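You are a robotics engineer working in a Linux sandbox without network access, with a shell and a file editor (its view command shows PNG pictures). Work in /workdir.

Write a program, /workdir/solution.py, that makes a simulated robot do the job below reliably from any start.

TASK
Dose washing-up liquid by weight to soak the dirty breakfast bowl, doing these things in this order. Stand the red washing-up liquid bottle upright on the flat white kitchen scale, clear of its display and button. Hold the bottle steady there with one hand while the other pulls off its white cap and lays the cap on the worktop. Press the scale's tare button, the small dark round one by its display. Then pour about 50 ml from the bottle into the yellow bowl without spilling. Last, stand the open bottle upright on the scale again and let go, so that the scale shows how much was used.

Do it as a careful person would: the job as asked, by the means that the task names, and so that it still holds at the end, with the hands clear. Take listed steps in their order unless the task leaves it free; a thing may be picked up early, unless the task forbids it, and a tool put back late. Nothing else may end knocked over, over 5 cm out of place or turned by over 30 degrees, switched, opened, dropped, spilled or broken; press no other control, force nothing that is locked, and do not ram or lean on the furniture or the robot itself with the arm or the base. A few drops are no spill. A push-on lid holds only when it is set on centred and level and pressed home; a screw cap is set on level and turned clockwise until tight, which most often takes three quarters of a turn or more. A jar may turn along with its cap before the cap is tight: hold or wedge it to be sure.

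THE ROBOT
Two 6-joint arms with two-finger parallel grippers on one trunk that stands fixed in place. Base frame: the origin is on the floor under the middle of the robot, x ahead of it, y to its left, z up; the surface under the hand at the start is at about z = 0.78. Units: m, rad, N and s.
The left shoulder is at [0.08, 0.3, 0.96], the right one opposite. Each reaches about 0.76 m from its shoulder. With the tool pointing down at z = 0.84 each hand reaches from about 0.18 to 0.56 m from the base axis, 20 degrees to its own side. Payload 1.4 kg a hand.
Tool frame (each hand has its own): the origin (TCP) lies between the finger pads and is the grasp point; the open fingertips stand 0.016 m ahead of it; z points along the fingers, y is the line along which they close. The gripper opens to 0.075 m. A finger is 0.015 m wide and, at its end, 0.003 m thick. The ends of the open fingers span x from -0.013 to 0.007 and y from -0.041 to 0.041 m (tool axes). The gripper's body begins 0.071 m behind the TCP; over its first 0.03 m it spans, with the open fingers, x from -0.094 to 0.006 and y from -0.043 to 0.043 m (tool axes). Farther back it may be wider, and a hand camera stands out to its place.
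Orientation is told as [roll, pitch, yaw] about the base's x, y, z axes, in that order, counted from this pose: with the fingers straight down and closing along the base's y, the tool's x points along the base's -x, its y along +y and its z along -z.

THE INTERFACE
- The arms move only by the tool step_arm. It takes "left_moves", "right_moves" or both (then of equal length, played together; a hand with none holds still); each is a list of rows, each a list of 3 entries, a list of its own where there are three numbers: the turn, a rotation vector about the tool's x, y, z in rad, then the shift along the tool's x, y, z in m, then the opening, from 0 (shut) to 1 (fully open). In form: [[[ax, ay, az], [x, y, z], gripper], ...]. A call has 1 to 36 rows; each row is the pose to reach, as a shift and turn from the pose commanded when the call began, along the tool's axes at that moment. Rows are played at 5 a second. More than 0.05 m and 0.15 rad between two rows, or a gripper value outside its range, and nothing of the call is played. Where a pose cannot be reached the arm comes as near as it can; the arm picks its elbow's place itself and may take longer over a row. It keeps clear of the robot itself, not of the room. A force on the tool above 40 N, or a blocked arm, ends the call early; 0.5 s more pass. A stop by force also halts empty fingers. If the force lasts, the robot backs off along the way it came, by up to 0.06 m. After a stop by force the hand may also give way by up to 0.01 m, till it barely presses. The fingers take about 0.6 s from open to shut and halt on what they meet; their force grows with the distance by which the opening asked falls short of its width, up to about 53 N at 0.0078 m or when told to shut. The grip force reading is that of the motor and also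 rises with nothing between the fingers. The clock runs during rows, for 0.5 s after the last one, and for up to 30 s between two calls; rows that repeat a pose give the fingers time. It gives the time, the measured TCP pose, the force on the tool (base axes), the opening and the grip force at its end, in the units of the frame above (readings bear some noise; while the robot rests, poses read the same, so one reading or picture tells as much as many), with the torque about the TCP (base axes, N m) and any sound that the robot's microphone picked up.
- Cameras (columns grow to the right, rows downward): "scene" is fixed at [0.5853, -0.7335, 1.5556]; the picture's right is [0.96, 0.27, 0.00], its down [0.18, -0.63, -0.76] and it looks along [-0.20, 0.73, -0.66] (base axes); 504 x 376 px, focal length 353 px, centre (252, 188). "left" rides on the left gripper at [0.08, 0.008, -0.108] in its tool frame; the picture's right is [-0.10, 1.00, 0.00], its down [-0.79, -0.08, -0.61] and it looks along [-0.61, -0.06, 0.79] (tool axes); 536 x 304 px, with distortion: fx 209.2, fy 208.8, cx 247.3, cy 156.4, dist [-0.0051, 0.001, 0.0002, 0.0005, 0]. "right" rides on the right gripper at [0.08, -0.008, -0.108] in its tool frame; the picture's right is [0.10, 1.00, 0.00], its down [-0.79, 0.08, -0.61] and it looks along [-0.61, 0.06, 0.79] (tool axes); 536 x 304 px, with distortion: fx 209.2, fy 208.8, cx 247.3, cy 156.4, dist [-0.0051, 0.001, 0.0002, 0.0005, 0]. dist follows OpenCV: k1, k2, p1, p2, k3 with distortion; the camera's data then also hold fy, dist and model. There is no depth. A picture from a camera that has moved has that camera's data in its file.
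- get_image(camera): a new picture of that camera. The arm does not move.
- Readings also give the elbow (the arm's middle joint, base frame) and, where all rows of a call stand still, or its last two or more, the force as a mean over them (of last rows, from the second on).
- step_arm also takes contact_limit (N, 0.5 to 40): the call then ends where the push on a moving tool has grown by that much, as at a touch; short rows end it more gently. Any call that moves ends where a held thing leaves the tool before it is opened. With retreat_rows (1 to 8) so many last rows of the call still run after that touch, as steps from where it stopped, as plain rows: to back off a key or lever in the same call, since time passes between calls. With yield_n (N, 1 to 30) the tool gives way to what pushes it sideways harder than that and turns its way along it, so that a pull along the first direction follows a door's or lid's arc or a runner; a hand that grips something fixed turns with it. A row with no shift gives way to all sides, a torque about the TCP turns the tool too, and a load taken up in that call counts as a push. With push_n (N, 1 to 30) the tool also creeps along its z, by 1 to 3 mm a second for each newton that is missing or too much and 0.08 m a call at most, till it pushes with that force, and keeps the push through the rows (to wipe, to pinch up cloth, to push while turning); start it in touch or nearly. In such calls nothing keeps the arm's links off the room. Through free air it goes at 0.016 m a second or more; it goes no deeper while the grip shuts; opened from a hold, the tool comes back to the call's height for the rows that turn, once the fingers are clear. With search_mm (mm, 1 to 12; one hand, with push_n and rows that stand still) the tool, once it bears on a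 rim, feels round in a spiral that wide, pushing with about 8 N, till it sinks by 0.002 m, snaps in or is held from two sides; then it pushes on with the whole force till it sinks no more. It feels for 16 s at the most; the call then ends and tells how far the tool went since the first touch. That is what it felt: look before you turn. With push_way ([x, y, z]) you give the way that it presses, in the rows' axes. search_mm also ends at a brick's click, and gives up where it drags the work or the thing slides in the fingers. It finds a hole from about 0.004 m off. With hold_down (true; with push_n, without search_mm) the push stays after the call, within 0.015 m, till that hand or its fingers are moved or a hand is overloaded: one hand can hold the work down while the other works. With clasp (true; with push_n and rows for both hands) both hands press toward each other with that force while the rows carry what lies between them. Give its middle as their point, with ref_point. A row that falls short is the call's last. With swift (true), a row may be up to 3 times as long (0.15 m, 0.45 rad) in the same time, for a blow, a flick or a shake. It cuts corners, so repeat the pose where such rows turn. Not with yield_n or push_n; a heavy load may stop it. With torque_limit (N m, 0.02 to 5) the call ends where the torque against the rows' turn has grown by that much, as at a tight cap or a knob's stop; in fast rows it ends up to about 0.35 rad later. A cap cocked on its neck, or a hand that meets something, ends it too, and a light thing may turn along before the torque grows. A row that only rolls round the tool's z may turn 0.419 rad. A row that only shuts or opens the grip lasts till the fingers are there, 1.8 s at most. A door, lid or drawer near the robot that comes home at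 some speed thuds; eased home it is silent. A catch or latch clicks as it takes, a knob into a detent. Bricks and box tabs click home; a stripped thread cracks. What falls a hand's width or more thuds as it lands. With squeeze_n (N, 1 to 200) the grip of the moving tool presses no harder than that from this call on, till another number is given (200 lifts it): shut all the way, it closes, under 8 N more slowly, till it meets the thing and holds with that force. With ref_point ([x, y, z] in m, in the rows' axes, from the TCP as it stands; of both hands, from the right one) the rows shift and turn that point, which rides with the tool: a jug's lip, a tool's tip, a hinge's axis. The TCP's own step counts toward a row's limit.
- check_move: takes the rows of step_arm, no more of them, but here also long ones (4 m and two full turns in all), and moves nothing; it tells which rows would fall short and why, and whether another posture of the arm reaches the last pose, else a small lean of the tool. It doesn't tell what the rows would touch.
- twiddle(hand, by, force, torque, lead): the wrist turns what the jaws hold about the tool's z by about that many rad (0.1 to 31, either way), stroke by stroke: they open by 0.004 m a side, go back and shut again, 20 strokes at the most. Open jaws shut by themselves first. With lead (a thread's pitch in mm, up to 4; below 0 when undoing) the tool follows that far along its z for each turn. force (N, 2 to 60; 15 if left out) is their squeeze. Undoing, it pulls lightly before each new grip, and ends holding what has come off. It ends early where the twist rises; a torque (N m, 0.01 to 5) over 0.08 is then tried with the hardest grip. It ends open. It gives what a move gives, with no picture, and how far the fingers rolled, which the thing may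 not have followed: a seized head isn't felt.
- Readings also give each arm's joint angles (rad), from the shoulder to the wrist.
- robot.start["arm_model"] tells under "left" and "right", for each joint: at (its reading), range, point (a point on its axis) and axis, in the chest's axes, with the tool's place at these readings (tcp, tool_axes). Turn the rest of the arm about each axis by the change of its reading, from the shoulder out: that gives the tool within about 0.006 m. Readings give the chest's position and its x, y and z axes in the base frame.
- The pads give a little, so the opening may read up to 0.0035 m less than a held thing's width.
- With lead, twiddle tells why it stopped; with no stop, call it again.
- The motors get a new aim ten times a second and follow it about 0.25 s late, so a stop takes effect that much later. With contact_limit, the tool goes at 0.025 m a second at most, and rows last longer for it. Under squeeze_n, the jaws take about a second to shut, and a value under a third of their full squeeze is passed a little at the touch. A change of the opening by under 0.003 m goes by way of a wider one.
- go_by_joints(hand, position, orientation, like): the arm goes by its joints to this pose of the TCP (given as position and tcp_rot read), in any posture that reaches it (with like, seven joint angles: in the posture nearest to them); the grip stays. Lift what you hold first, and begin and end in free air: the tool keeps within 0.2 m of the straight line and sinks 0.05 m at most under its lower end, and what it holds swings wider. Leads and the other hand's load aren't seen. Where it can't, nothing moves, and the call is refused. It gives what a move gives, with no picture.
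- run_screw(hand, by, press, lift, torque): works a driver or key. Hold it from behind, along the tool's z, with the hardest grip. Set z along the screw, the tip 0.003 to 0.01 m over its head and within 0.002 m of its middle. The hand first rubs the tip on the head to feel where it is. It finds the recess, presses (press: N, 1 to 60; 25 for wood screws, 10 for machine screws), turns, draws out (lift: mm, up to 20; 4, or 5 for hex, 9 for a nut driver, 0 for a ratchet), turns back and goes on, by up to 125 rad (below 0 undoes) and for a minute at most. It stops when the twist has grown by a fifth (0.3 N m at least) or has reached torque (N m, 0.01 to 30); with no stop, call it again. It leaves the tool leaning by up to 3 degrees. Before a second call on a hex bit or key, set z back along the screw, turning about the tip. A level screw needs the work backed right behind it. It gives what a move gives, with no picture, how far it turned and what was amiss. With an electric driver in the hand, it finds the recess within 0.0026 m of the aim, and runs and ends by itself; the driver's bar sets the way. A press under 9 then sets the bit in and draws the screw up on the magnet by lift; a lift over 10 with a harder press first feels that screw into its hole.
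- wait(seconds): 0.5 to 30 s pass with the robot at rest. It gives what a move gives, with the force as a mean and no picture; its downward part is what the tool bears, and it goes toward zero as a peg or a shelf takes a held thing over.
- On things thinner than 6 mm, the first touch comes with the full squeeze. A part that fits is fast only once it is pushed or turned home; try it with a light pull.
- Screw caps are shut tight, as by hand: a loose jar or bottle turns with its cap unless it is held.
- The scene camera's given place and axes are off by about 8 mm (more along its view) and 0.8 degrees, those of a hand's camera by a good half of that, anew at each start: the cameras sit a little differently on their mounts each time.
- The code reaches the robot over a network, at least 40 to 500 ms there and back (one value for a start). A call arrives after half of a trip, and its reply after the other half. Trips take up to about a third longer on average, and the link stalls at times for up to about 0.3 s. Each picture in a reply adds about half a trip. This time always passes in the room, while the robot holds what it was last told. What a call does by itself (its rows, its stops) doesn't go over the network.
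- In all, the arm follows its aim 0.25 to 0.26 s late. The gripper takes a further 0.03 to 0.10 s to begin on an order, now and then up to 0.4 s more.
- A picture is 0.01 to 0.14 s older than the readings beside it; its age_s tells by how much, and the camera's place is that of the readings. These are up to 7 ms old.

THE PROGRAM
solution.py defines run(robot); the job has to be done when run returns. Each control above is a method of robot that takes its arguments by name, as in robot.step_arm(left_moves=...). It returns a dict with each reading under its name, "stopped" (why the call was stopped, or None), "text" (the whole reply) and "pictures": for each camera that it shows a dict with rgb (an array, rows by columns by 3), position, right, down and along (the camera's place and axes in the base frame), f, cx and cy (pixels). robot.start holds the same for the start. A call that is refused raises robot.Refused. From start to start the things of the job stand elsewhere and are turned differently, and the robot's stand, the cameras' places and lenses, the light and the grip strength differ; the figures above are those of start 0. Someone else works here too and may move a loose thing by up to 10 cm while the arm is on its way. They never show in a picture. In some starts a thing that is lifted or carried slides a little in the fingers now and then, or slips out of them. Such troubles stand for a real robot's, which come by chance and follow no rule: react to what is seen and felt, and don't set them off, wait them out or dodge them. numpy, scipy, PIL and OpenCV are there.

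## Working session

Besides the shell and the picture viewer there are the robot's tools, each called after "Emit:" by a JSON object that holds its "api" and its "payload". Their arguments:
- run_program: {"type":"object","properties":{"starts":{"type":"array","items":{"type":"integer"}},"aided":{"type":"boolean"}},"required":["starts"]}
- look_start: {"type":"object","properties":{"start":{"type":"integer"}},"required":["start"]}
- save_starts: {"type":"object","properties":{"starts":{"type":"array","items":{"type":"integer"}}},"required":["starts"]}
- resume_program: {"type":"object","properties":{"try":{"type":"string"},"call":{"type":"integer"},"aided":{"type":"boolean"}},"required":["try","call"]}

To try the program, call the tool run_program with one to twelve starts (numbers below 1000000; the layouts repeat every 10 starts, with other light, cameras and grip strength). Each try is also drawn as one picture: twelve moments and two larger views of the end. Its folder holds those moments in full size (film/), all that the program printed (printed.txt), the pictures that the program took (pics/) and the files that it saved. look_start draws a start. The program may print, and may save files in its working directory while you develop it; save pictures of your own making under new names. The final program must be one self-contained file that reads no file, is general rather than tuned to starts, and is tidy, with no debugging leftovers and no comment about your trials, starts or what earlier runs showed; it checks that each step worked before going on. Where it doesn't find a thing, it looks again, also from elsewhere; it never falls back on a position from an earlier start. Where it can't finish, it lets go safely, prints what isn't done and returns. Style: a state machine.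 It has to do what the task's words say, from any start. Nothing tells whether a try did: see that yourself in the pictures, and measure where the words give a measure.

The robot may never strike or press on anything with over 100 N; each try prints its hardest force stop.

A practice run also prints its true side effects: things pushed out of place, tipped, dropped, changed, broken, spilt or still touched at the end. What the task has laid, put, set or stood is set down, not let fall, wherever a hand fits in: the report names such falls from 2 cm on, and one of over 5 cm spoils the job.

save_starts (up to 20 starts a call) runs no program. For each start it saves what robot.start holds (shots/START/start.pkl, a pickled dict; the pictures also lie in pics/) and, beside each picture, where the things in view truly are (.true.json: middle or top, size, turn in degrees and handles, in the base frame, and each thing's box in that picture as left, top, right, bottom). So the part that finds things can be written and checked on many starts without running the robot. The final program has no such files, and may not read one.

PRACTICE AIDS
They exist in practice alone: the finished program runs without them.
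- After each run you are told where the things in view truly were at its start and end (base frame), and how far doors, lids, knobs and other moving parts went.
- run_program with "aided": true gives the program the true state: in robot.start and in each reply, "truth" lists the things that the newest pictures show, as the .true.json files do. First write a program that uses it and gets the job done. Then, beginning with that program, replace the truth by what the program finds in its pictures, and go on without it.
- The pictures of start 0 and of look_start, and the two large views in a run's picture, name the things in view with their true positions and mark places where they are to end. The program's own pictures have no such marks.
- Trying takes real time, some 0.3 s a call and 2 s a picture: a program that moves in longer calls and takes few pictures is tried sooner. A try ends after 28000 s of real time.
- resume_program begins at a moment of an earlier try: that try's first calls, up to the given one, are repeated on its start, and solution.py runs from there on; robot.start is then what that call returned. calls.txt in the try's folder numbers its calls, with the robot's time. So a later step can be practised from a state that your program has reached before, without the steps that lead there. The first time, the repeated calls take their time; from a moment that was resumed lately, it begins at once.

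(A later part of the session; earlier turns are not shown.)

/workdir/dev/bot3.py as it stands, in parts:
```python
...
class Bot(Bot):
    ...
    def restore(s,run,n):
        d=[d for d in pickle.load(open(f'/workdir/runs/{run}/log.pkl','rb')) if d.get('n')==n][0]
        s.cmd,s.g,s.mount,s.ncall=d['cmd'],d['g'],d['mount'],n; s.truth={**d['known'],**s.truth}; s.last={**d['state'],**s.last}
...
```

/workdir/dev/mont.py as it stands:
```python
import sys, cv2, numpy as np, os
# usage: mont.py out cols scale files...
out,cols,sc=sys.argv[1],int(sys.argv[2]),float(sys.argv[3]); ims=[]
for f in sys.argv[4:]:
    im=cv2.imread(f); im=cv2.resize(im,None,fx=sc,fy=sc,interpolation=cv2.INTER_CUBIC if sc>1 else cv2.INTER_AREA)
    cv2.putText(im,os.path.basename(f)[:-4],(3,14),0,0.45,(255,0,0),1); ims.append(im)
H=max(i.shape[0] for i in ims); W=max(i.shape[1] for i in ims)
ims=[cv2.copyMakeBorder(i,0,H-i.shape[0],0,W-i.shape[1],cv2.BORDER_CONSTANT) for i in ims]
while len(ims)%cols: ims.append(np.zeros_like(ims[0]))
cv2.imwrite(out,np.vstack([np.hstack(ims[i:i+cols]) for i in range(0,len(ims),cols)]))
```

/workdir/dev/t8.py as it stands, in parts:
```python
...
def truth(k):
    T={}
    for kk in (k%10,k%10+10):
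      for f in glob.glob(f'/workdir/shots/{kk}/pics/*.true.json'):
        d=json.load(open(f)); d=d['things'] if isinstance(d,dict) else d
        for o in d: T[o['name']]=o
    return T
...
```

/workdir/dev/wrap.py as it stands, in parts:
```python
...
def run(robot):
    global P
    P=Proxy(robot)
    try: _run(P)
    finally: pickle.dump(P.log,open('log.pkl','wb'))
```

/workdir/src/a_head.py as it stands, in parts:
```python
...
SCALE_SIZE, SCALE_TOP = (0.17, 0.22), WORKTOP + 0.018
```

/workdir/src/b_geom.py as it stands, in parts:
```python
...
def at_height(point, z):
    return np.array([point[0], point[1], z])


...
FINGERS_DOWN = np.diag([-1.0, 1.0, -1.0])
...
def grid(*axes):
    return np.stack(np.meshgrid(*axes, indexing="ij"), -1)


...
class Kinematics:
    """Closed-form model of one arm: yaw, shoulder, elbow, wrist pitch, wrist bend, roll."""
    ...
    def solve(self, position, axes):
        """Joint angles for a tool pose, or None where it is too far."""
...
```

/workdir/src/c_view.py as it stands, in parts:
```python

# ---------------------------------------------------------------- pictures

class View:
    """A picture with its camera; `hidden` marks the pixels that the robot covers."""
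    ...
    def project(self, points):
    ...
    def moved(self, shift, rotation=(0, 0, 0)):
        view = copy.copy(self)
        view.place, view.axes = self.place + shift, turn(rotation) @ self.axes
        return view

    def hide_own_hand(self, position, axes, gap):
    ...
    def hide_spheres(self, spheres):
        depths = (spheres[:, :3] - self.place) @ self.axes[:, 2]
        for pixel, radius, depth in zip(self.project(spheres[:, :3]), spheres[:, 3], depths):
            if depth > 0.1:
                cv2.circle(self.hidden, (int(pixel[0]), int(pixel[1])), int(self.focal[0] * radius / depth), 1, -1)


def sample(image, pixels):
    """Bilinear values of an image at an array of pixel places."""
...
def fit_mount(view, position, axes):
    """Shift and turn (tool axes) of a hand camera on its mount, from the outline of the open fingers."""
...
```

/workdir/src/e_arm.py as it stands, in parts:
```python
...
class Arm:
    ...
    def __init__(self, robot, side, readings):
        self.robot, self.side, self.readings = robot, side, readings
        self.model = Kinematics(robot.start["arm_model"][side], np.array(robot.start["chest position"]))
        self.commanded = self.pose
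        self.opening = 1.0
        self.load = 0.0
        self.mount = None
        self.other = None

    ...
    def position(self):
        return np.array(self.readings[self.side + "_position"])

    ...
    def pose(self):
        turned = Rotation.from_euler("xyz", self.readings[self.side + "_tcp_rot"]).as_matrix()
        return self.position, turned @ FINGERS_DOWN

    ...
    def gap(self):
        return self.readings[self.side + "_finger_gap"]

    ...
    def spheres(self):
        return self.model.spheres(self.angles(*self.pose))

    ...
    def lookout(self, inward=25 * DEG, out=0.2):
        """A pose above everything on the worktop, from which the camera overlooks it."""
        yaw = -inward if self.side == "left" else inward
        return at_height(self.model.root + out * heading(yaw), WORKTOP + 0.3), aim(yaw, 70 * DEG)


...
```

Emit:
{"api": "run_program", "payload": {"starts": [0,1,2,3,5,6,7,8,9,11], "aided": true}}

```text
start 0: the program ran to its end; ended at 16 s after 11 calls; force stops 0; side effects: none; picture: runs/010_start0/film.png
truly, at the start (base frame, m): washing-up liquid bottle middle [0.498, 0.271, 0.885], turned -137.0 degrees; kitchen scale pan top [0.64, -0.022, 0.798], turned 0.0 degrees; kitchen scale tare button middle [0.695, -0.126, 0.799], slid to -0.0 (shut 0.0, open 0.002); breakfast bowl middle [0.514, -0.326, 0.814], turned -119.0 degrees; washing-up liquid cap middle [0.498, 0.271, 0.985], turned -137.0 degrees; apple middle [0.68, -0.32, 0.813], turned -90.0 degrees; kitchen scale middle [0.64, -0.04, 0.789], turned 0.0 degrees; top pan unit pan drawer middle [0.679, -0.47, 0.668], slid to 0.0 (shut 0.0, open 0.595); lid middle [0.695, -0.56, 0.839], turned -90.0 degrees; food box middle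 [0.695, -0.56, 0.81], turned -90.0 degrees; tea bag middle [0.72, 0.295, 0.791]; saucer middle [0.72, 0.295, 0.79], turned -90.0 degrees; plastic cup middle [0.69, 0.48, 0.83], turned -90.0 degrees; rice cooker heat dial middle [0.783, -0.5, 0.832], turned to 210.0 degrees (shut 210.0, open 0.0); teaspoon middle [0.7, 0.405, 0.787], turned 6.0 degrees
truly, at the end (base frame, m): washing-up liquid bottle middle [0.498, 0.271, 0.885], turned -137.0 degrees; kitchen scale pan top [0.64, -0.022, 0.798], turned 0.0 degrees; kitchen scale tare button middle [0.695, -0.126, 0.799], slid to -0.0 (shut 0.0, open 0.002); breakfast bowl middle [0.514, -0.326, 0.814], turned -119.0 degrees; washing-up liquid cap middle [0.498, 0.271, 0.985], turned -137.0 degrees; kitchen scale middle [0.64, -0.04, 0.789], turned 0.0 degrees; apple middle [0.68, -0.32, 0.813], turned -90.0 degrees; dial middle [0.92, -0.2, 0.828], turned to 0.0 degrees (shut 0.0, open 355.0); kitchen timer middle [0.92, -0.2, 0.797], turned -90.0 degrees; measuring jug middle [0.88, 0.1, 0.852], turned -60.0 degrees; rice cooker heat dial middle [0.783, -0.5, 0.832], turned to 210.0 degrees (shut 210.0, open 0.0); plastic cup middle [0.69, 0.48, 0.83], turned -90.0 degrees; lid middle [1.0, -0.06, 0.839], turned -90.0 degrees; rice tub middle [1.0, -0.06, 0.81], turned -90.0 degrees; lid middle [0.695, -0.56, 0.839], turned -90.0 degrees; food box middle [0.695, -0.56, 0.81], turned -90.0 degrees
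truly, parts that move: kitchen scale tare button slides from 0 (shut) to 2 (open) mm: -0 at the start, -0 to -0 on the way, -0 at the end; top pan unit pan drawer slides from 0 (shut) to 595 (open) mm: 0 at the start, 0 to 0 on the way, 0 at the end; rice cooker heat dial turns from 210 (shut) to 0 (open) degrees: 210 at the start, 210 to 210 on the way, 210 at the end; dial turns from 0 (shut) to 355 (open) degrees: 0 at the start, 0 to 0 on the way, 0 at the end
True True
[0.498 0.271 0.885] [0.498 0.271 0.885]

start 1: the program ran to its end; ended at 19 s after 11 calls; force stops 0; side effects: none; picture: runs/010_start1/film.png
truly, at the start (base frame, m): washing-up liquid bottle middle [0.398, 0.266, 0.885], turned 131.0 degrees; kitchen scale pan top [0.54, -0.022, 0.798], turned 0.0 degrees; breakfast bowl middle [0.335, -0.252, 0.814], turned -2.0 degrees; washing-up liquid cap middle [0.398, 0.266, 0.985], turned 131.0 degrees; tea bag middle [0.62, 0.295, 0.791]; saucer middle [0.62, 0.295, 0.79], turned -90.0 degrees; teaspoon middle [0.6, 0.405, 0.787], turned 6.0 degrees; apple middle [0.58, -0.32, 0.813], turned -90.0 degrees; plastic cup middle [0.59, 0.48, 0.83], turned -90.0 degrees; chocolate syrup bottle middle [0.715, 0.47, 0.86], turned 0.0 degrees; kitchen scale middle [0.54, -0.04, 0.789], turned 0.0 degrees; teapot middle [0.805, 0.31, 0.839], turned -65.0 degrees; teapot lid middle [0.807, 0.307, 0.909], turned -65.0 degrees; lid middle [0.595, -0.56, 0.839], turned -90.0 degrees; food box middle [0.595, -0.56, 0.81], turned -90.0 degrees; measuring jug middle [0.78, 0.1, 0.852], turned -60.0 degrees
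truly, at the end (base frame, m): washing-up liquid bottle middle [0.398, 0.266, 0.885], turned 131.0 degrees; kitchen scale pan top [0.54, -0.022, 0.798], turned 0.0 degrees; kitchen scale tare button middle [0.595, -0.126, 0.799], slid to -0.0 (shut 0.0, open 0.002); breakfast bowl middle [0.335, -0.252, 0.814], turned -2.0 degrees; washing-up liquid cap middle [0.398, 0.266, 0.985], turned 131.0 degrees; kitchen scale middle [0.54, -0.04, 0.789], turned 0.0 degrees; apple middle [0.58, -0.32, 0.813], turned -90.0 degrees; dial middle [0.82, -0.2, 0.828], turned to 0.0 degrees (shut 0.0, open 355.0); kitchen timer middle [0.82, -0.2, 0.797], turned -90.0 degrees; measuring jug middle [0.78, 0.1, 0.852], turned -60.0 degrees; rice cooker heat dial middle [0.683, -0.5, 0.832], turned to 210.0 degrees (shut 210.0, open 0.0); plastic cup middle [0.59, 0.48, 0.83], turned -90.0 degrees; lid middle [0.9, -0.06, 0.839], turned -90.0 degrees; rice tub middle [0.9, -0.06, 0.81], turned -90.0 degrees; lid middle [0.595, -0.56, 0.839], turned -90.0 degrees; food box middle [0.595, -0.56, 0.81], turned -90.0 degrees
truly, parts that move: rice cooker heat dial turns from 210 (shut) to 0 (open) degrees: 210 at the start, 210 to 210 on the way, 210 at the end; dial turns from 0 (shut) to 355 (open) degrees: 0 at the start, 0 to 0 on the way, 0 at the end; kitchen scale tare button slides from 0 (shut) to 2 (open) mm: -0 at the start, -0 to -0 on the way, -0 at the end
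True True
[0.398 0.266 0.885] [0.398 0.266 0.885]

start 2: the program ran to its end; ended at 15 s after 11 calls; force stops 0; side effects: none; picture: runs/010_start2/film.png
truly, at the start (base frame, m): washing-up liquid bottle middle [0.436, 0.319, 0.885], turned 62.0 degrees; kitchen scale pan top [0.59, 0.028, 0.798], turned 0.0 degrees; kitchen scale tare button middle [0.645, -0.076, 0.799], slid to -0.0 (shut 0.0, open 0.002); breakfast bowl middle [0.487, -0.276, 0.814], turned 77.0 degrees; apple middle [0.63, -0.27, 0.813], turned -90.0 degrees; washing-up liquid cap middle [0.436, 0.319, 0.985], turned 62.0 degrees; lid middle [0.645, -0.51, 0.839], turned -90.0 degrees; food box middle [0.645, -0.51, 0.81], turned -90.0 degrees; plastic cup middle [0.64, 0.53, 0.83], turned -90.0 degrees; kitchen scale middle [0.59, 0.01, 0.789], turned 0.0 degrees; mug middle [0.65, 0.69, 0.827], turned -100.0 degrees; top cutlery unit drawer middle [0.629, 0.583, 0.668], slid to 0.0 (shut 0.0, open 0.595); teaspoon middle [0.65, 0.455, 0.787], turned 6.0 degrees; yellow bear plate middle [0.359, 0.999, 0.987], turned 0.0 degrees
truly, at the end (base frame, m): washing-up liquid bottle middle [0.436, 0.319, 0.885], turned 62.0 degrees; kitchen scale pan top [0.59, 0.028, 0.798], turned 0.0 degrees; kitchen scale tare button middle [0.645, -0.076, 0.799], slid to -0.0 (shut 0.0, open 0.002); breakfast bowl middle [0.487, -0.276, 0.814], turned 77.0 degrees; washing-up liquid cap middle [0.436, 0.319, 0.985], turned 62.0 degrees; kitchen scale middle [0.59, 0.01, 0.789], turned 0.0 degrees; apple middle [0.63, -0.27, 0.813], turned -90.0 degrees; dial middle [0.87, -0.15, 0.828], turned to 0.0 degrees (shut 0.0, open 355.0); kitchen timer middle [0.87, -0.15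, 0.797], turned -90.0 degrees; measuring jug middle [0.83, 0.15, 0.852], turned -60.0 degrees; rice cooker heat dial middle [0.733, -0.45, 0.832], turned to 210.0 degrees (shut 210.0, open 0.0); top pan unit pan drawer middle [0.629, -0.42, 0.668], slid to 0.0 (shut 0.0, open 0.595); lid middle [0.95, -0.01, 0.839], turned -90.0 degrees; lid middle [0.645, -0.51, 0.839], turned -90.0 degrees; rice tub middle [0.95, -0.01, 0.81], turned -90.0 degrees; food box middle [0.645, -0.51, 0.81], turned -90.0 degrees
truly, parts that move: kitchen scale tare button slides from 0 (shut) to 2 (open) mm: -0 at the start, -0 to -0 on the way, -0 at the end; top cutlery unit drawer slides from 0 (shut) to 595 (open) mm: 0 at the start, 0 to 0 on the way, 0 at the end; dial turns from 0 (shut) to 355 (open) degrees: 0 at the start, 0 to 0 on the way, 0 at the end; rice cooker heat dial turns from 210 (shut) to 0 (open) degrees: 210 at the start, 210 to 210 on the way, 210 at the end; top pan unit pan drawer slides from 0 (shut) to 595 (open) mm: 0 at the start, 0 to 0 on the way, 0 at the end
True True
[0.436 0.319 0.885] [0.436 0.319 0.885]

start 3: the program ran to its end; ended at 17 s after 11 calls; force stops 0; side effects: none; picture: runs/010_start3/film.png
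truly, at the start (base frame, m): washing-up liquid bottle middle [0.45, 0.284, 0.885], turned -15.0 degrees; kitchen scale pan top [0.54, 0.028, 0.798], turned 0.0 degrees; kitchen scale tare button middle [0.595, -0.076, 0.799], slid to -0.0 (shut 0.0, open 0.002); breakfast bowl middle [0.424, -0.259, 0.814], turned -176.0 degrees; washing-up liquid cap middle [0.45, 0.284, 0.985], turned -15.0 degrees; apple middle [0.58, -0.27, 0.813], turned -90.0 degrees; lid middle [0.595, -0.51, 0.839], turned -90.0 degrees; food box middle [0.595, -0.51, 0.81], turned -90.0 degrees; rice cooker heat dial middle [0.683, -0.45, 0.832], turned to 210.0 degrees (shut 210.0, open 0.0); tea bag middle [0.62, 0.345, 0.791]; saucer middle [0.62, 0.345, 0.79], turned -90.0 degrees; kitchen scale middle [0.54, 0.01, 0.789], turned 0.0 degrees; teaspoon middle [0.6, 0.455, 0.787], turned 6.0 degrees; plastic cup middle [0.59, 0.53, 0.83], turned -90.0 degrees; rice cooker middle [0.813, -0.45, 0.875], turned -90.0 degrees
truly, at the end (base frame, m): washing-up liquid bottle middle [0.45, 0.284, 0.885], turned -15.0 degrees; kitchen scale pan top [0.54, 0.028, 0.798], turned 0.0 degrees; kitchen scale tare button middle [0.595, -0.076, 0.799], slid to -0.0 (shut 0.0, open 0.002); breakfast bowl middle [0.424, -0.259, 0.814], turned -176.0 degrees; washing-up liquid cap middle [0.45, 0.284, 0.985], turned -15.0 degrees; kitchen scale middle [0.54, 0.01, 0.789], turned 0.0 degrees; apple middle [0.58, -0.27, 0.813], turned -90.0 degrees; dial middle [0.82, -0.15, 0.828], turned to 0.0 degrees (shut 0.0, open 355.0); kitchen timer middle [0.82, -0.15, 0.797], turned -90.0 degrees; measuring jug middle [0.78, 0.15, 0.852], turned -60.0 degrees; plastic cup middle [0.59, 0.53, 0.83],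 turned -90.0 degrees; rice cooker heat dial middle [0.683, -0.45, 0.832], turned to 210.0 degrees (shut 210.0, open 0.0); tea bag middle [0.62, 0.345, 0.791]; saucer middle [0.62, 0.345, 0.79], turned -90.0 degrees; lid middle [0.9, -0.01, 0.839], turned -90.0 degrees; teaspoon middle [0.6, 0.455, 0.787], turned 6.0 degrees
truly, parts that move: kitchen scale tare button slides from 0 (shut) to 2 (open) mm: -0 at the start, -0 to -0 on the way, -0 at the end; rice cooker heat dial turns from 210 (shut) to 0 (open) degrees: 210 at the start, 210 to 210 on the way, 210 at the end; dial turns from 0 (shut) to 355 (open) degrees: 0 at the start, 0 to 0 on the way, 0 at the end
True True
[0.45  0.284 0.885] [0.45  0.284 0.885]

start 5: the program ran to its end; ended at 14 s after 11 calls; force stops 0; side effects: none; picture: runs/010_start5/film.png
truly, at the start (base frame, m): washing-up liquid bottle middle [0.485, 0.211, 0.885], turned -136.0 degrees; kitchen scale pan top [0.64, -0.022, 0.798], turned 0.0 degrees; kitchen scale tare button middle [0.695, -0.126, 0.799], slid to -0.0 (shut 0.0, open 0.002); breakfast bowl middle [0.54, -0.287, 0.814], turned -84.0 degrees; washing-up liquid cap middle [0.485, 0.211, 0.985], turned -136.0 degrees; apple middle [0.68, -0.32, 0.813], turned -90.0 degrees; kitchen scale middle [0.64, -0.04, 0.789], turned 0.0 degrees; top pan unit pan drawer middle [0.679, -0.47, 0.668], slid to 0.0 (shut 0.0, open 0.595); lid middle [0.695, -0.56, 0.839], turned -90.0 degrees; food box middle [0.695, -0.56, 0.81], turned -90.0 degrees; tea bag middle [0.72, 0.295, 0.791]; saucer middle [0.72, 0.295, 0.79], turned -90.0 degrees; plastic cup middle [0.69, 0.48, 0.83], turned -90.0 degrees; teaspoon middle [0.7, 0.405, 0.787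], turned 6.0 degrees; rice cooker heat dial middle [0.783, -0.5, 0.832], turned to 210.0 degrees (shut 210.0, open 0.0)
truly, at the end (base frame, m): washing-up liquid bottle middle [0.485, 0.211, 0.885], turned -136.0 degrees; kitchen scale tare button middle [0.695, -0.126, 0.799], slid to -0.0 (shut 0.0, open 0.002); breakfast bowl middle [0.54, -0.287, 0.814], turned -84.0 degrees; washing-up liquid cap middle [0.485, 0.211, 0.985], turned -136.0 degrees; kitchen scale middle [0.64, -0.04, 0.789], turned 0.0 degrees; apple middle [0.68, -0.32, 0.813], turned -90.0 degrees; dial middle [0.92, -0.2, 0.828], turned to 0.0 degrees (shut 0.0, open 355.0); kitchen timer middle [0.92, -0.2, 0.797], turned -90.0 degrees; measuring jug middle [0.88, 0.1, 0.852], turned -60.0 degrees; rice cooker heat dial middle [0.783, -0.5, 0.832], turned to 210.0 degrees (shut 210.0, open 0.0); plastic cup middle [0.69, 0.48, 0.83], turned -90.0 degrees; lid middle [1.0, -0.06, 0.839], turned -90.0 degrees; lid middle [0.695, -0.56, 0.839], turned -90.0 degrees; rice tub middle [1.0, -0.06, 0.81], turned -90.0 degrees; food box middle [0.695, -0.56, 0.81], turned -90.0 degrees; tea bag middle [0.72, 0.295, 0.791]
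truly, parts that move: kitchen scale tare button slides from 0 (shut) to 2 (open) mm: -0 at the start, -0 to -0 on the way, -0 at the end; top pan unit pan drawer slides from 0 (shut) to 595 (open) mm: 0 at the start, 0 to 0 on the way, 0 at the end; rice cooker heat dial turns from 210 (shut) to 0 (open) degrees: 210 at the start, 210 to 210 on the way, 210 at the end; dial turns from 0 (shut) to 355 (open) degrees: 0 at the start, 0 to 0 on the way, 0 at the end
True True
[0.485 0.211 0.885] [0.485 0.211 0.885]

start 6: the program ran to its end; ended at 17 s after 11 calls; force stops 0; side effects: none; picture: runs/010_start6/film.png
truly, at the start (base frame, m): washing-up liquid bottle middle [0.471, 0.287, 0.885], turned 136.0 degrees; kitchen scale pan top [0.54, 0.028, 0.798], turned 0.0 degrees; kitchen scale tare button middle [0.595, -0.076, 0.799], slid to -0.0 (shut 0.0, open 0.002); breakfast bowl middle [0.448, -0.214, 0.814], turned -6.0 degrees; washing-up liquid cap middle [0.471, 0.287, 0.985], turned 136.0 degrees; apple middle [0.58, -0.27, 0.813], turned -90.0 degrees; lid middle [0.595, -0.51, 0.839], turned -90.0 degrees; food box middle [0.595, -0.51, 0.81], turned -90.0 degrees; rice cooker heat dial middle [0.683, -0.45, 0.832], turned to 210.0 degrees (shut 210.0, open 0.0); tea bag middle [0.62, 0.345, 0.791]; saucer middle [0.62, 0.345, 0.79], turned -90.0 degrees; kitchen scale middle [0.54, 0.01, 0.789], turned 0.0 degrees; plastic cup middle [0.59, 0.53, 0.83], turned -90.0 degrees; rice cooker middle [0.813, -0.45, 0.875], turned -90.0 degrees
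truly, at the end (base frame, m): washing-up liquid bottle middle [0.471, 0.287, 0.885], turned 136.0 degrees; kitchen scale pan top [0.54, 0.028, 0.798], turned 0.0 degrees; kitchen scale tare button middle [0.595, -0.076, 0.799], slid to -0.0 (shut 0.0, open 0.002); breakfast bowl middle [0.448, -0.214, 0.814], turned -6.0 degrees; washing-up liquid cap middle [0.471, 0.287, 0.985], turned 136.0 degrees; kitchen scale middle [0.54, 0.01, 0.789], turned 0.0 degrees; apple middle [0.58, -0.27, 0.813], turned -90.0 degrees; dial middle [0.82, -0.15, 0.828], turned to 0.0 degrees (shut 0.0, open 355.0); kitchen timer middle [0.82, -0.15, 0.797], turned -90.0 degrees; plastic cup middle [0.59, 0.53, 0.83], turned -90.0 degrees; tea bag middle [0.62, 0.345, 0.791]; saucer middle [0.62, 0.345, 0.79], turned -90.0 degrees; measuring jug middle [0.78, 0.15, 0.852], turned -60.0 degrees; syrup pump middle [0.701, 0.52, 0.967], slid to -0.0 (shut 0.0, open 0.014); rice cooker heat dial middle [0.683, -0.45, 0.832], turned to 210.0 degrees (shut 210.0, open 0.0); lid middle [0.9, -0.01, 0.839], turned -90.0 degrees
truly, parts that move: kitchen scale tare button slides from 0 (shut) to 2 (open) mm: -0 at the start, -0 to -0 on the way, -0 at the end; rice cooker heat dial turns from 210 (shut) to 0 (open) degrees: 210 at the start, 210 to 210 on the way, 210 at the end; dial turns from 0 (shut) to 355 (open) degrees: 0 at the start, 0 to 0 on the way, 0 at the end; syrup pump slides from 0 (shut) to 14 (open) mm: -0 at the start, -0 to -0 on the way, -0 at the end
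True True
[0.471 0.287 0.885] [0.471 0.287 0.885]

start 7: the program ran to its end; ended at 16 s after 11 calls; force stops 0; side effects: none; picture: runs/010_start7/film.png
truly, at the start (base frame, m): washing-up liquid bottle middle [0.403, 0.222, 0.885], turned 36.0 degrees; kitchen scale pan top [0.59, 0.028, 0.798], turned 0.0 degrees; kitchen scale tare button middle [0.645, -0.076, 0.799], slid to -0.0 (shut 0.0, open 0.002); breakfast bowl middle [0.482, -0.293, 0.814], turned -103.0 degrees; washing-up liquid cap middle [0.403, 0.222, 0.985], turned 36.0 degrees; tea bag middle [0.67, 0.345, 0.791]; saucer middle [0.67, 0.345, 0.79], turned -90.0 degrees; apple middle [0.63, -0.27, 0.813], turned -90.0 degrees; teaspoon middle [0.65, 0.455, 0.787], turned 6.0 degrees; plastic cup middle [0.64, 0.53, 0.83], turned -90.0 degrees; kitchen scale middle [0.59, 0.01, 0.789], turned 0.0 degrees; lid middle [0.645, -0.51, 0.839], turned -90.0 degrees; food box middle [0.645, -0.51, 0.81], turned -90.0 degrees; syrup pump middle [0.751, 0.52, 0.967], slid to -0.0 (shut 0.0, open 0.014); chocolate syrup bottle middle [0.765, 0.52, 0.86], turned 0.0 degrees; measuring jug middle [0.83, 0.15, 0.852], turned -60.0 degrees
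truly, at the end (base frame, m): washing-up liquid bottle middle [0.403, 0.222, 0.885], turned 36.0 degrees; kitchen scale tare button middle [0.645, -0.076, 0.799], slid to -0.0 (shut 0.0, open 0.002); breakfast bowl middle [0.482, -0.293, 0.814], turned -103.0 degrees; washing-up liquid cap middle [0.403, 0.222, 0.985], turned 36.0 degrees; kitchen scale middle [0.59, 0.01, 0.789], turned 0.0 degrees; apple middle [0.63, -0.27, 0.813], turned -90.0 degrees; dial middle [0.87, -0.15, 0.828], turned to 0.0 degrees (shut 0.0, open 355.0); kitchen timer middle [0.87, -0.15, 0.797], turned -90.0 degrees; measuring jug middle [0.83, 0.15, 0.852], turned -60.0 degrees; rice cooker heat dial middle [0.733, -0.45, 0.832], turned to 210.0 degrees (shut 210.0, open 0.0); lid middle [0.95, -0.01, 0.839], turned -90.0 degrees; lid middle [0.645, -0.51, 0.839], turned -90.0 degrees; rice tub middle [0.95, -0.01, 0.81], turned -90.0 degrees; food box middle [0.645, -0.51, 0.81], turned -90.0 degrees
truly, parts that move: kitchen scale tare button slides from 0 (shut) to 2 (open) mm: -0 at the start, -0 to -0 on the way, -0 at the end; syrup pump slides from 0 (shut) to 14 (open) mm: -0 at the start, -0 to -0 on the way, -0 at the end; rice cooker heat dial turns from 210 (shut) to 0 (open) degrees: 210 at the start, 210 to 210 on the way, 210 at the end; dial turns from 0 (shut) to 355 (open) degrees: 0 at the start, 0 to 0 on the way, 0 at the end; top pan unit pan drawer slides from 0 (shut) to 595 (open) mm: 0 at the start, 0 to 0 on the way, 0 at the end
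True True
[0.403 0.222 0.885] [0.403 0.222 0.885]

start 8: the program ran to its end; ended at 18 s after 11 calls; force stops 0; side effects: none; picture: runs/010_start8/film.png
truly, at the start (base frame, m): washing-up liquid bottle middle [0.444, 0.301, 0.885], turned -97.0 degrees; kitchen scale pan top [0.59, 0.078, 0.798], turned 0.0 degrees; kitchen scale tare button middle [0.645, -0.026, 0.799], slid to -0.0 (shut 0.0, open 0.002); breakfast bowl middle [0.436, -0.174, 0.814], turned 144.0 degrees; apple middle [0.63, -0.22, 0.813], turned -90.0 degrees; lid middle [0.645, -0.46, 0.839], turned -90.0 degrees; food box middle [0.645, -0.46, 0.81], turned -90.0 degrees; washing-up liquid cap middle [0.444, 0.301, 0.985], turned -97.0 degrees; rice cooker heat dial middle [0.733, -0.4, 0.832], turned to 210.0 degrees (shut 210.0, open 0.0); plastic cup middle [0.64, 0.58, 0.83], turned -90.0 degrees; kitchen scale middle [0.59, 0.06, 0.789], turned 0.0 degrees; teaspoon middle [0.65, 0.505, 0.787], turned 6.0 degrees; top cutlery unit drawer middle [0.629, 0.633, 0.668], slid to 0.0 (shut 0.0, open 0.595); mug middle [0.65, 0.74, 0.827], turned -100.0 degrees
truly, at the end (base frame, m): washing-up liquid bottle middle [0.444, 0.301, 0.885], turned -97.0 degrees; kitchen scale pan top [0.59, 0.078, 0.798], turned 0.0 degrees; kitchen scale tare button middle [0.645, -0.026, 0.799], slid to -0.0 (shut 0.0, open 0.002); breakfast bowl middle [0.436, -0.174, 0.814], turned 144.0 degrees; washing-up liquid cap middle [0.444, 0.301, 0.985], turned -97.0 degrees; kitchen scale middle [0.59, 0.06, 0.789], turned 0.0 degrees; apple middle [0.63, -0.22, 0.813], turned -90.0 degrees; dial middle [0.87, -0.1, 0.828], turned to 0.0 degrees (shut 0.0, open 355.0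); kitchen timer middle [0.87, -0.1, 0.797], turned -90.0 degrees; rice cooker heat dial middle [0.733, -0.4, 0.832], turned to 210.0 degrees (shut 210.0, open 0.0); measuring jug middle [0.83, 0.2, 0.852], turned -60.0 degrees; lid middle [0.95, 0.04, 0.839], turned -90.0 degrees; lid middle [0.645, -0.46, 0.839], turned -90.0 degrees; rice tub middle [0.95, 0.04, 0.81], turned -90.0 degrees; food box middle [0.645, -0.46, 0.81], turned -90.0 degrees; plastic cup middle [0.64, 0.58, 0.83], turned -90.0 degrees
truly, parts that move: kitchen scale tare button slides from 0 (shut) to 2 (open) mm: -0 at the start, -0 to -0 on the way, -0 at the end; rice cooker heat dial turns from 210 (shut) to 0 (open) degrees: 210 at the start, 210 to 210 on the way, 210 at the end; top cutlery unit drawer slides from 0 (shut) to 595 (open) mm: 0 at the start, 0 to 0 on the way, 0 at the end; dial turns from 0 (shut) to 355 (open) degrees: 0 at the start, 0 to 0 on the way, 0 at the end; top pan unit pan drawer slides from 0 (shut) to 595 (open) mm: 0 at the start, 0 to 0 on the way, 0 at the end
True True
[0.444 0.301 0.885] [0.444 0.301 0.885]

start 9: the program ran to its end; ended at 14 s after 11 calls; force stops 0; side effects: none; picture: runs/010_start9/film.png
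truly, at the start (base frame, m): washing-up liquid bottle middle [0.558, 0.229, 0.885], turned 62.0 degrees; kitchen scale pan top [0.64, -0.022, 0.798], turned 0.0 degrees; kitchen scale tare button middle [0.695, -0.126, 0.799], slid to -0.0 (shut 0.0, open 0.002); breakfast bowl middle [0.488, -0.33, 0.814], turned -16.0 degrees; washing-up liquid cap middle [0.558, 0.229, 0.985], turned 62.0 degrees; apple middle [0.68, -0.32, 0.813], turned -90.0 degrees; tea bag middle [0.72, 0.295, 0.791]; saucer middle [0.72, 0.295, 0.79], turned -90.0 degrees; plastic cup middle [0.69, 0.48, 0.83], turned -90.0 degrees; teaspoon middle [0.7, 0.405, 0.787], turned 6.0 degrees; kitchen scale middle [0.64, -0.04, 0.789], turned 0.0 degrees; lid middle [0.695, -0.56, 0.839], turned -90.0 degrees; food box middle [0.695, -0.56, 0.81], turned -90.0 degrees; rice cooker heat dial middle [0.783, -0.5, 0.832], turned to 210.0 degrees (shut 210.0, open 0.0); syrup pump middle [0.801, 0.47, 0.967], slid to -0.0 (shut 0.0, open 0.014)
truly, at the end (base frame, m): washing-up liquid bottle middle [0.558, 0.229, 0.885], turned 62.0 degrees; kitchen scale pan top [0.64, -0.022, 0.798], turned 0.0 degrees; kitchen scale tare button middle [0.695, -0.126, 0.799], slid to -0.0 (shut 0.0, open 0.002); breakfast bowl middle [0.488, -0.33, 0.814], turned -16.0 degrees; kitchen scale middle [0.64, -0.04, 0.789], turned 0.0 degrees; washing-up liquid cap middle [0.558, 0.229, 0.985], turned 62.0 degrees; apple middle [0.68, -0.32, 0.813], turned -90.0 degrees; dial middle [0.92, -0.2, 0.828], turned to 0.0 degrees (shut 0.0, open 355.0); kitchen timer middle [0.92, -0.2, 0.797], turned -90.0 degrees; plastic cup middle [0.69, 0.48, 0.83], turned -90.0 degrees; measuring jug middle [0.88, 0.1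, 0.852], turned -60.0 degrees; tea bag middle [0.72, 0.295, 0.791]; saucer middle [0.72, 0.295, 0.79], turned -90.0 degrees; syrup pump middle [0.801, 0.47, 0.967], slid to -0.0 (shut 0.0, open 0.014); teaspoon middle [0.7, 0.405, 0.787], turned 6.0 degrees; rice cooker heat dial middle [0.783, -0.5, 0.832], turned to 210.0 degrees (shut 210.0, open 0.0)
truly, parts that move: kitchen scale tare button slides from 0 (shut) to 2 (open) mm: -0 at the start, -0 to -0 on the way, -0 at the end; rice cooker heat dial turns from 210 (shut) to 0 (open) degrees: 210 at the start, 210 to 210 on the way, 210 at the end; syrup pump slides from 0 (shut) to 14 (open) mm: -0 at the start, -0 to -0 on the way, -0 at the end; dial turns from 0 (shut) to 355 (open) degrees: 0 at the start, 0 to 0 on the way, 0 at the end; top pan unit pan drawer slides from 0 (shut) to 595 (open) mm: 0 at the start, 0 to 0 on the way, 0 at the end
True True
[0.558 0.229 0.885] [0.558 0.229 0.885]

start 11: the program ran to its end; ended at 16 s after 11 calls; force stops 0; side effects: none; picture: runs/010_start11/film.png
truly, at the start (base frame, m): washing-up liquid bottle middle [0.398, 0.266, 0.885], turned 131.0 degrees; kitchen scale pan top [0.54, -0.022, 0.798], turned 0.0 degrees; kitchen scale tare button middle [0.595, -0.126, 0.799], slid to -0.0 (shut 0.0, open 0.002); breakfast bowl middle [0.335, -0.252, 0.814], turned -2.0 degrees; washing-up liquid cap middle [0.398, 0.266, 0.985], turned 131.0 degrees; tea bag middle [0.62, 0.295, 0.791]; saucer middle [0.62, 0.295, 0.79], turned -90.0 degrees; teaspoon middle [0.6, 0.405, 0.787], turned 6.0 degrees; apple middle [0.58, -0.32, 0.813], turned -90.0 degrees; plastic cup middle [0.59, 0.48, 0.83], turned -90.0 degrees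; syrup pump middle [0.701, 0.47, 0.967], slid to -0.0 (shut 0.0, open 0.014); chocolate syrup bottle middle [0.715, 0.47, 0.86], turned 0.0 degrees; teapot middle [0.805, 0.31, 0.839], turned -65.0 degrees; teapot lid middle [0.807, 0.307, 0.909], turned -65.0 degrees; kitchen scale middle [0.54, -0.04, 0.789], turned 0.0 degrees; lid middle [0.595, -0.56, 0.839], turned -90.0 degrees
truly, at the end (base frame, m): washing-up liquid bottle middle [0.398, 0.266, 0.885], turned 131.0 degrees; kitchen scale pan top [0.54, -0.022, 0.798], turned 0.0 degrees; kitchen scale tare button middle [0.595, -0.126, 0.799], slid to -0.0 (shut 0.0, open 0.002); breakfast bowl middle [0.335, -0.252, 0.814], turned -2.0 degrees; washing-up liquid cap middle [0.398, 0.266, 0.985], turned 131.0 degrees; kitchen scale middle [0.54, -0.04, 0.789], turned 0.0 degrees; apple middle [0.58, -0.32, 0.813], turned -90.0 degrees; dial middle [0.82, -0.2, 0.828], turned to 0.0 degrees (shut 0.0, open 355.0); kitchen timer middle [0.82, -0.2, 0.797], turned -90.0 degrees; measuring jug middle [0.78, 0.1, 0.852], turned -60.0 degrees; rice cooker heat dial middle [0.683, -0.5, 0.832], turned to 210.0 degrees (shut 210.0, open 0.0); plastic cup middle [0.59, 0.48, 0.83], turned -90.0 degrees; lid middle [0.9, -0.06, 0.839], turned -90.0 degrees; rice tub middle [0.9, -0.06, 0.81], turned -90.0 degrees; lid middle [0.595, -0.56, 0.839], turned -90.0 degrees; food box middle [0.595, -0.56, 0.81], turned -90.0 degrees
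truly, parts that move: kitchen scale tare button slides from 0 (shut) to 2 (open) mm: -0 at the start, -0 to -0 on the way, -0 at the end; syrup pump slides from 0 (shut) to 14 (open) mm: -0 at the start, -0 to -0 on the way, -0 at the end; dial turns from 0 (shut) to 355 (open) degrees: 0 at the start, 0 to 0 on the way, 0 at the end; rice cooker heat dial turns from 210 (shut) to 0 (open) degrees: 210 at the start, 210 to 210 on the way, 210 at the end
True True
[0.398 0.266 0.885] [0.398 0.266 0.885]
```

```bash
cd /workdir; ls runs/010_start0/pics | grep png | tr '\n' ' '; python3 dev/mont.py dev/a.png 4 0.75 $(for s in 0 1 3 7 8 9; do ls runs/010_start$s/pics/*_{left,right}.png | grep -v 000_ | sort; done)
```

```text
000_left.png 000_right.png 000_scene.png 006_left.png 007_right.png 008_scene.png 010_right.png 013_left.png 
```

View /workdir/dev/a.png

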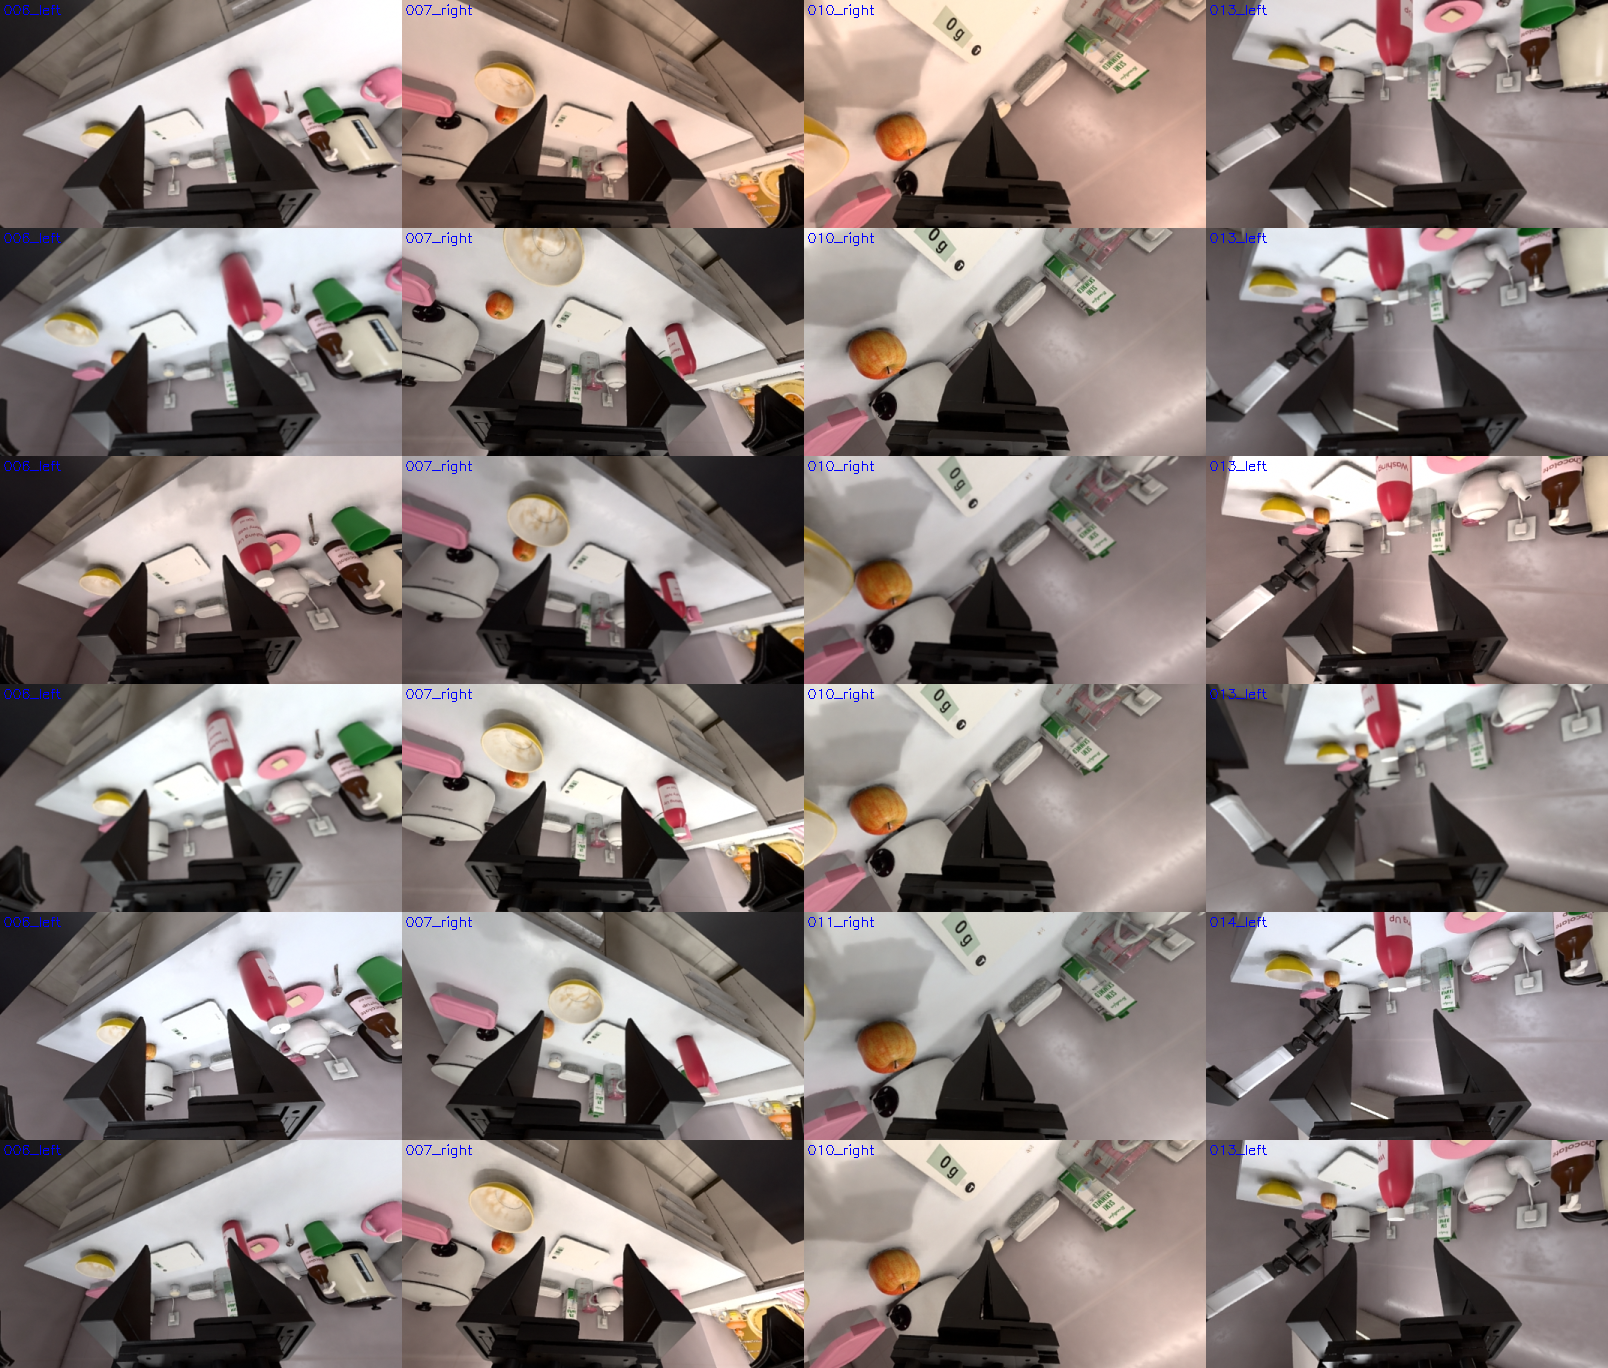

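```bash
cd /workdir && cat > dev/ld.py <<'EOF'
import glob,pickle,sys,time,json,os
for f in sorted(glob.glob('/workdir/src/*.py')): exec(compile(open(f).read(),f,'exec'))
np.set_printoptions(precision=4,suppress=True,linewidth=200)
def truth(k):
    T={}
    for kk in (k%10,k%10+10):
      for f in glob.glob(f'/workdir/shots/{kk}/pics/*.true.json'):
        d=json.load(open(f)); d=d['things'] if isinstance(d,dict) else d
        for o in d: T[o['name']]=o
    return {n:np.array(T[m]['centre']) for n,m in (('bottle','washing-up liquid bottle'),('bowl','breakfast bowl'),('scale','kitchen scale'))}
def hpose(st,h): return np.array(st[h+'_position']),Rotation.from_euler('xyz',st[h+'_tcp_rot']).as_matrix()@FINGERS_DOWN
_d=pickle.load(open('/workdir/shots/0/start.pkl','rb')); KIN={h:Kinematics(_d['arm_model'][h],np.array([0,0,.96])) for h in('left','right')}
def views(run):
    L=pickle.load(open(f'/workdir/runs/{run}/log.pkl','rb')); mount={}; out=[]
    for i,d in enumerate(L):
        if i==0 or not d.get('pictures'): continue
        for c,pic in d['pictures'].items():
            v=View(pic); st=d['state']
            if c!='scene':
                p,R=hpose(st,c)
                if 'mount' in d and d['mount'][c].any(): mount[c]=d['mount'][c]
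                if mount.get(c) is None and st[c+'_finger_gap']>0.074: mount[c]=fit_mount(v,p,R)
                if mount.get(c) is not None: v=v.moved(R@mount[c][:3],R@mount[c][3:])
                v.hide_own_hand(p,R,st[c+'_finger_gap']); v.tool=(p,R)
            for h in KIN:
                if h!=c: v.hide_spheres(KIN[h].spheres(KIN[h].solve(*hpose(st,h))))
            v.cam=c; v.n=d.get('n',i+1); v.d=d; v.run=run; v.start=int(run.split('start')[1]); out.append(v)
    return out
def draw(img,v,P,col=(0,255,255),closed=True,k=1):
    cv2.polylines(img,[((v.project(P)*k+(k-1)/2)*16).round().astype(np.int32)],closed,col,1,cv2.LINE_AA,4)
def sheet(tiles,cols,f='/workdir/dev/a.png',scale=1):
    H=max(t.shape[0] for t in tiles); W=max(t.shape[1] for t in tiles); S=np.zeros((H*-(-len(tiles)//cols),W*cols,3),np.uint8)
    for i,t in enumerate(tiles):
        t=np.clip(t,0,255).astype(np.uint8); t=t if t.ndim==3 else t[...,None]
        S[i//cols*H:i//cols*H+t.shape[0],i%cols*W:i%cols*W+t.shape[1]]=t
    cv2.imwrite(f,cv2.resize(S,None,fx=scale,fy=scale,interpolation=cv2.INTER_AREA)[...,::-1])
def label(t,s):
    t=np.ascontiguousarray(np.clip(t,0,255).astype(np.uint8)); cv2.putText(t,s,(2,11),0,0.4,(0,0,255),1); return t
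G1=[f'010_start{s}' for s in (0,1,2,3,5,6,7,8,9,11)]
EOF
cat > dev/t10.py <<'EOF'
exec(open('dev/ld.py').read()); tiles=[]
for r in G1:
    V=views(r); T=truth(V[0].start); S=at_height(T['scale'],SCALE_TOP)
    for v in V[:4]:
        G=S+grid(np.arange(.16,-.16,-.002),np.arange(.18,-.18,-.002),[0])[:,:,0]; t=sample(v.rgb,v.project(G)).copy()
        cv2.rectangle(t,(35,37),(145,122),(0,200,255),1); cv2.circle(t,(90+43,80-27),4,(255,0,0),1); tiles.append(label(t,f'{v.start} {v.cam}'))
sheet(tiles,8)
EOF
python3 dev/t10.py
```

```text
(no output)
```

View /workdir/dev/a.png

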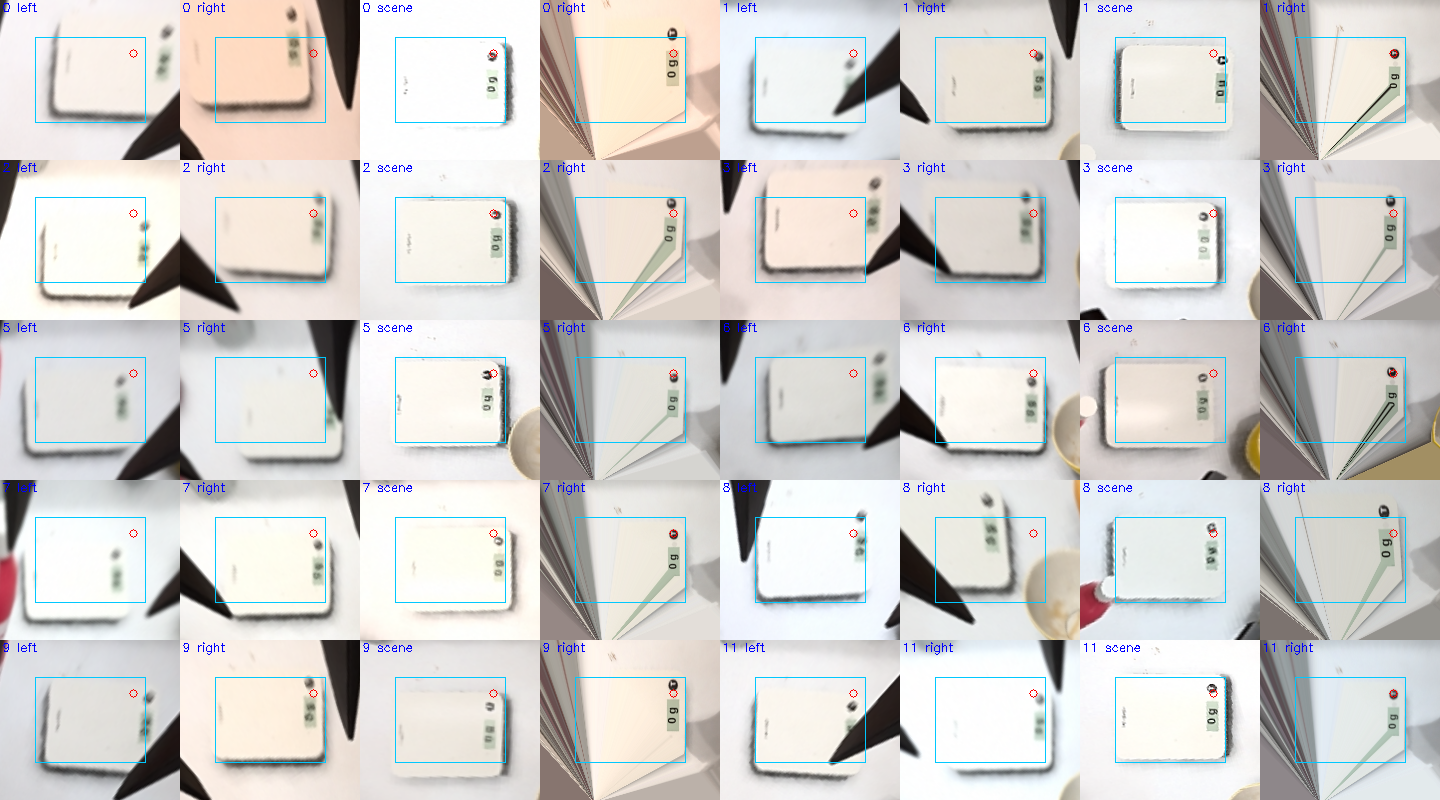

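```bash
cd /workdir
cat > dev/t11.py <<'EOF'
exec(open('dev/ld.py').read()); tiles=[]
V=[v for v in views('007_start14') if v.cam=='right']; V=[V[0],V[1],V[5],views('010_start2')[3]]
for v in V:
    T=truth(v.start); S=at_height(T['scale'],SCALE_TOP)+[.055,-.086,0]
    G=S+grid(np.arange(-.11,.05,.0002),np.arange(.03,-.03,-.0002),[0])[:,:,0].transpose(1,0,2); t=sample(v.rgb,v.project(G)).copy()
    t[::50,::4]=(255,0,0); t[::4,::50]=(255,0,0); tiles.append(label(t,f'{v.start} {v.n} {v.place-S}'))
sheet(tiles,2)
tiles=[]
for r,i in (('010_start0',1),('010_start0',2),('010_start7',0),('010_start3',4),('010_start7',2)):
    v=views(r)[i]; f=v.rgb; g=f.mean(2); w=np.median(f[g>=np.percentile(g,80)],0); f=f*w.mean()/w
    R,G,B=np.moveaxis(f,2,0); tiles+=[f,255*(R-np.maximum(G,2*G-B))/(R+30)/0.7,60+500*(np.minimum(G,2*G-R+0.15*R)-B)/(G+30)]
sheet(tiles,3,'dev/b.png',0.7)
EOF
python3 dev/t11.py
```

```text
(no output)
```

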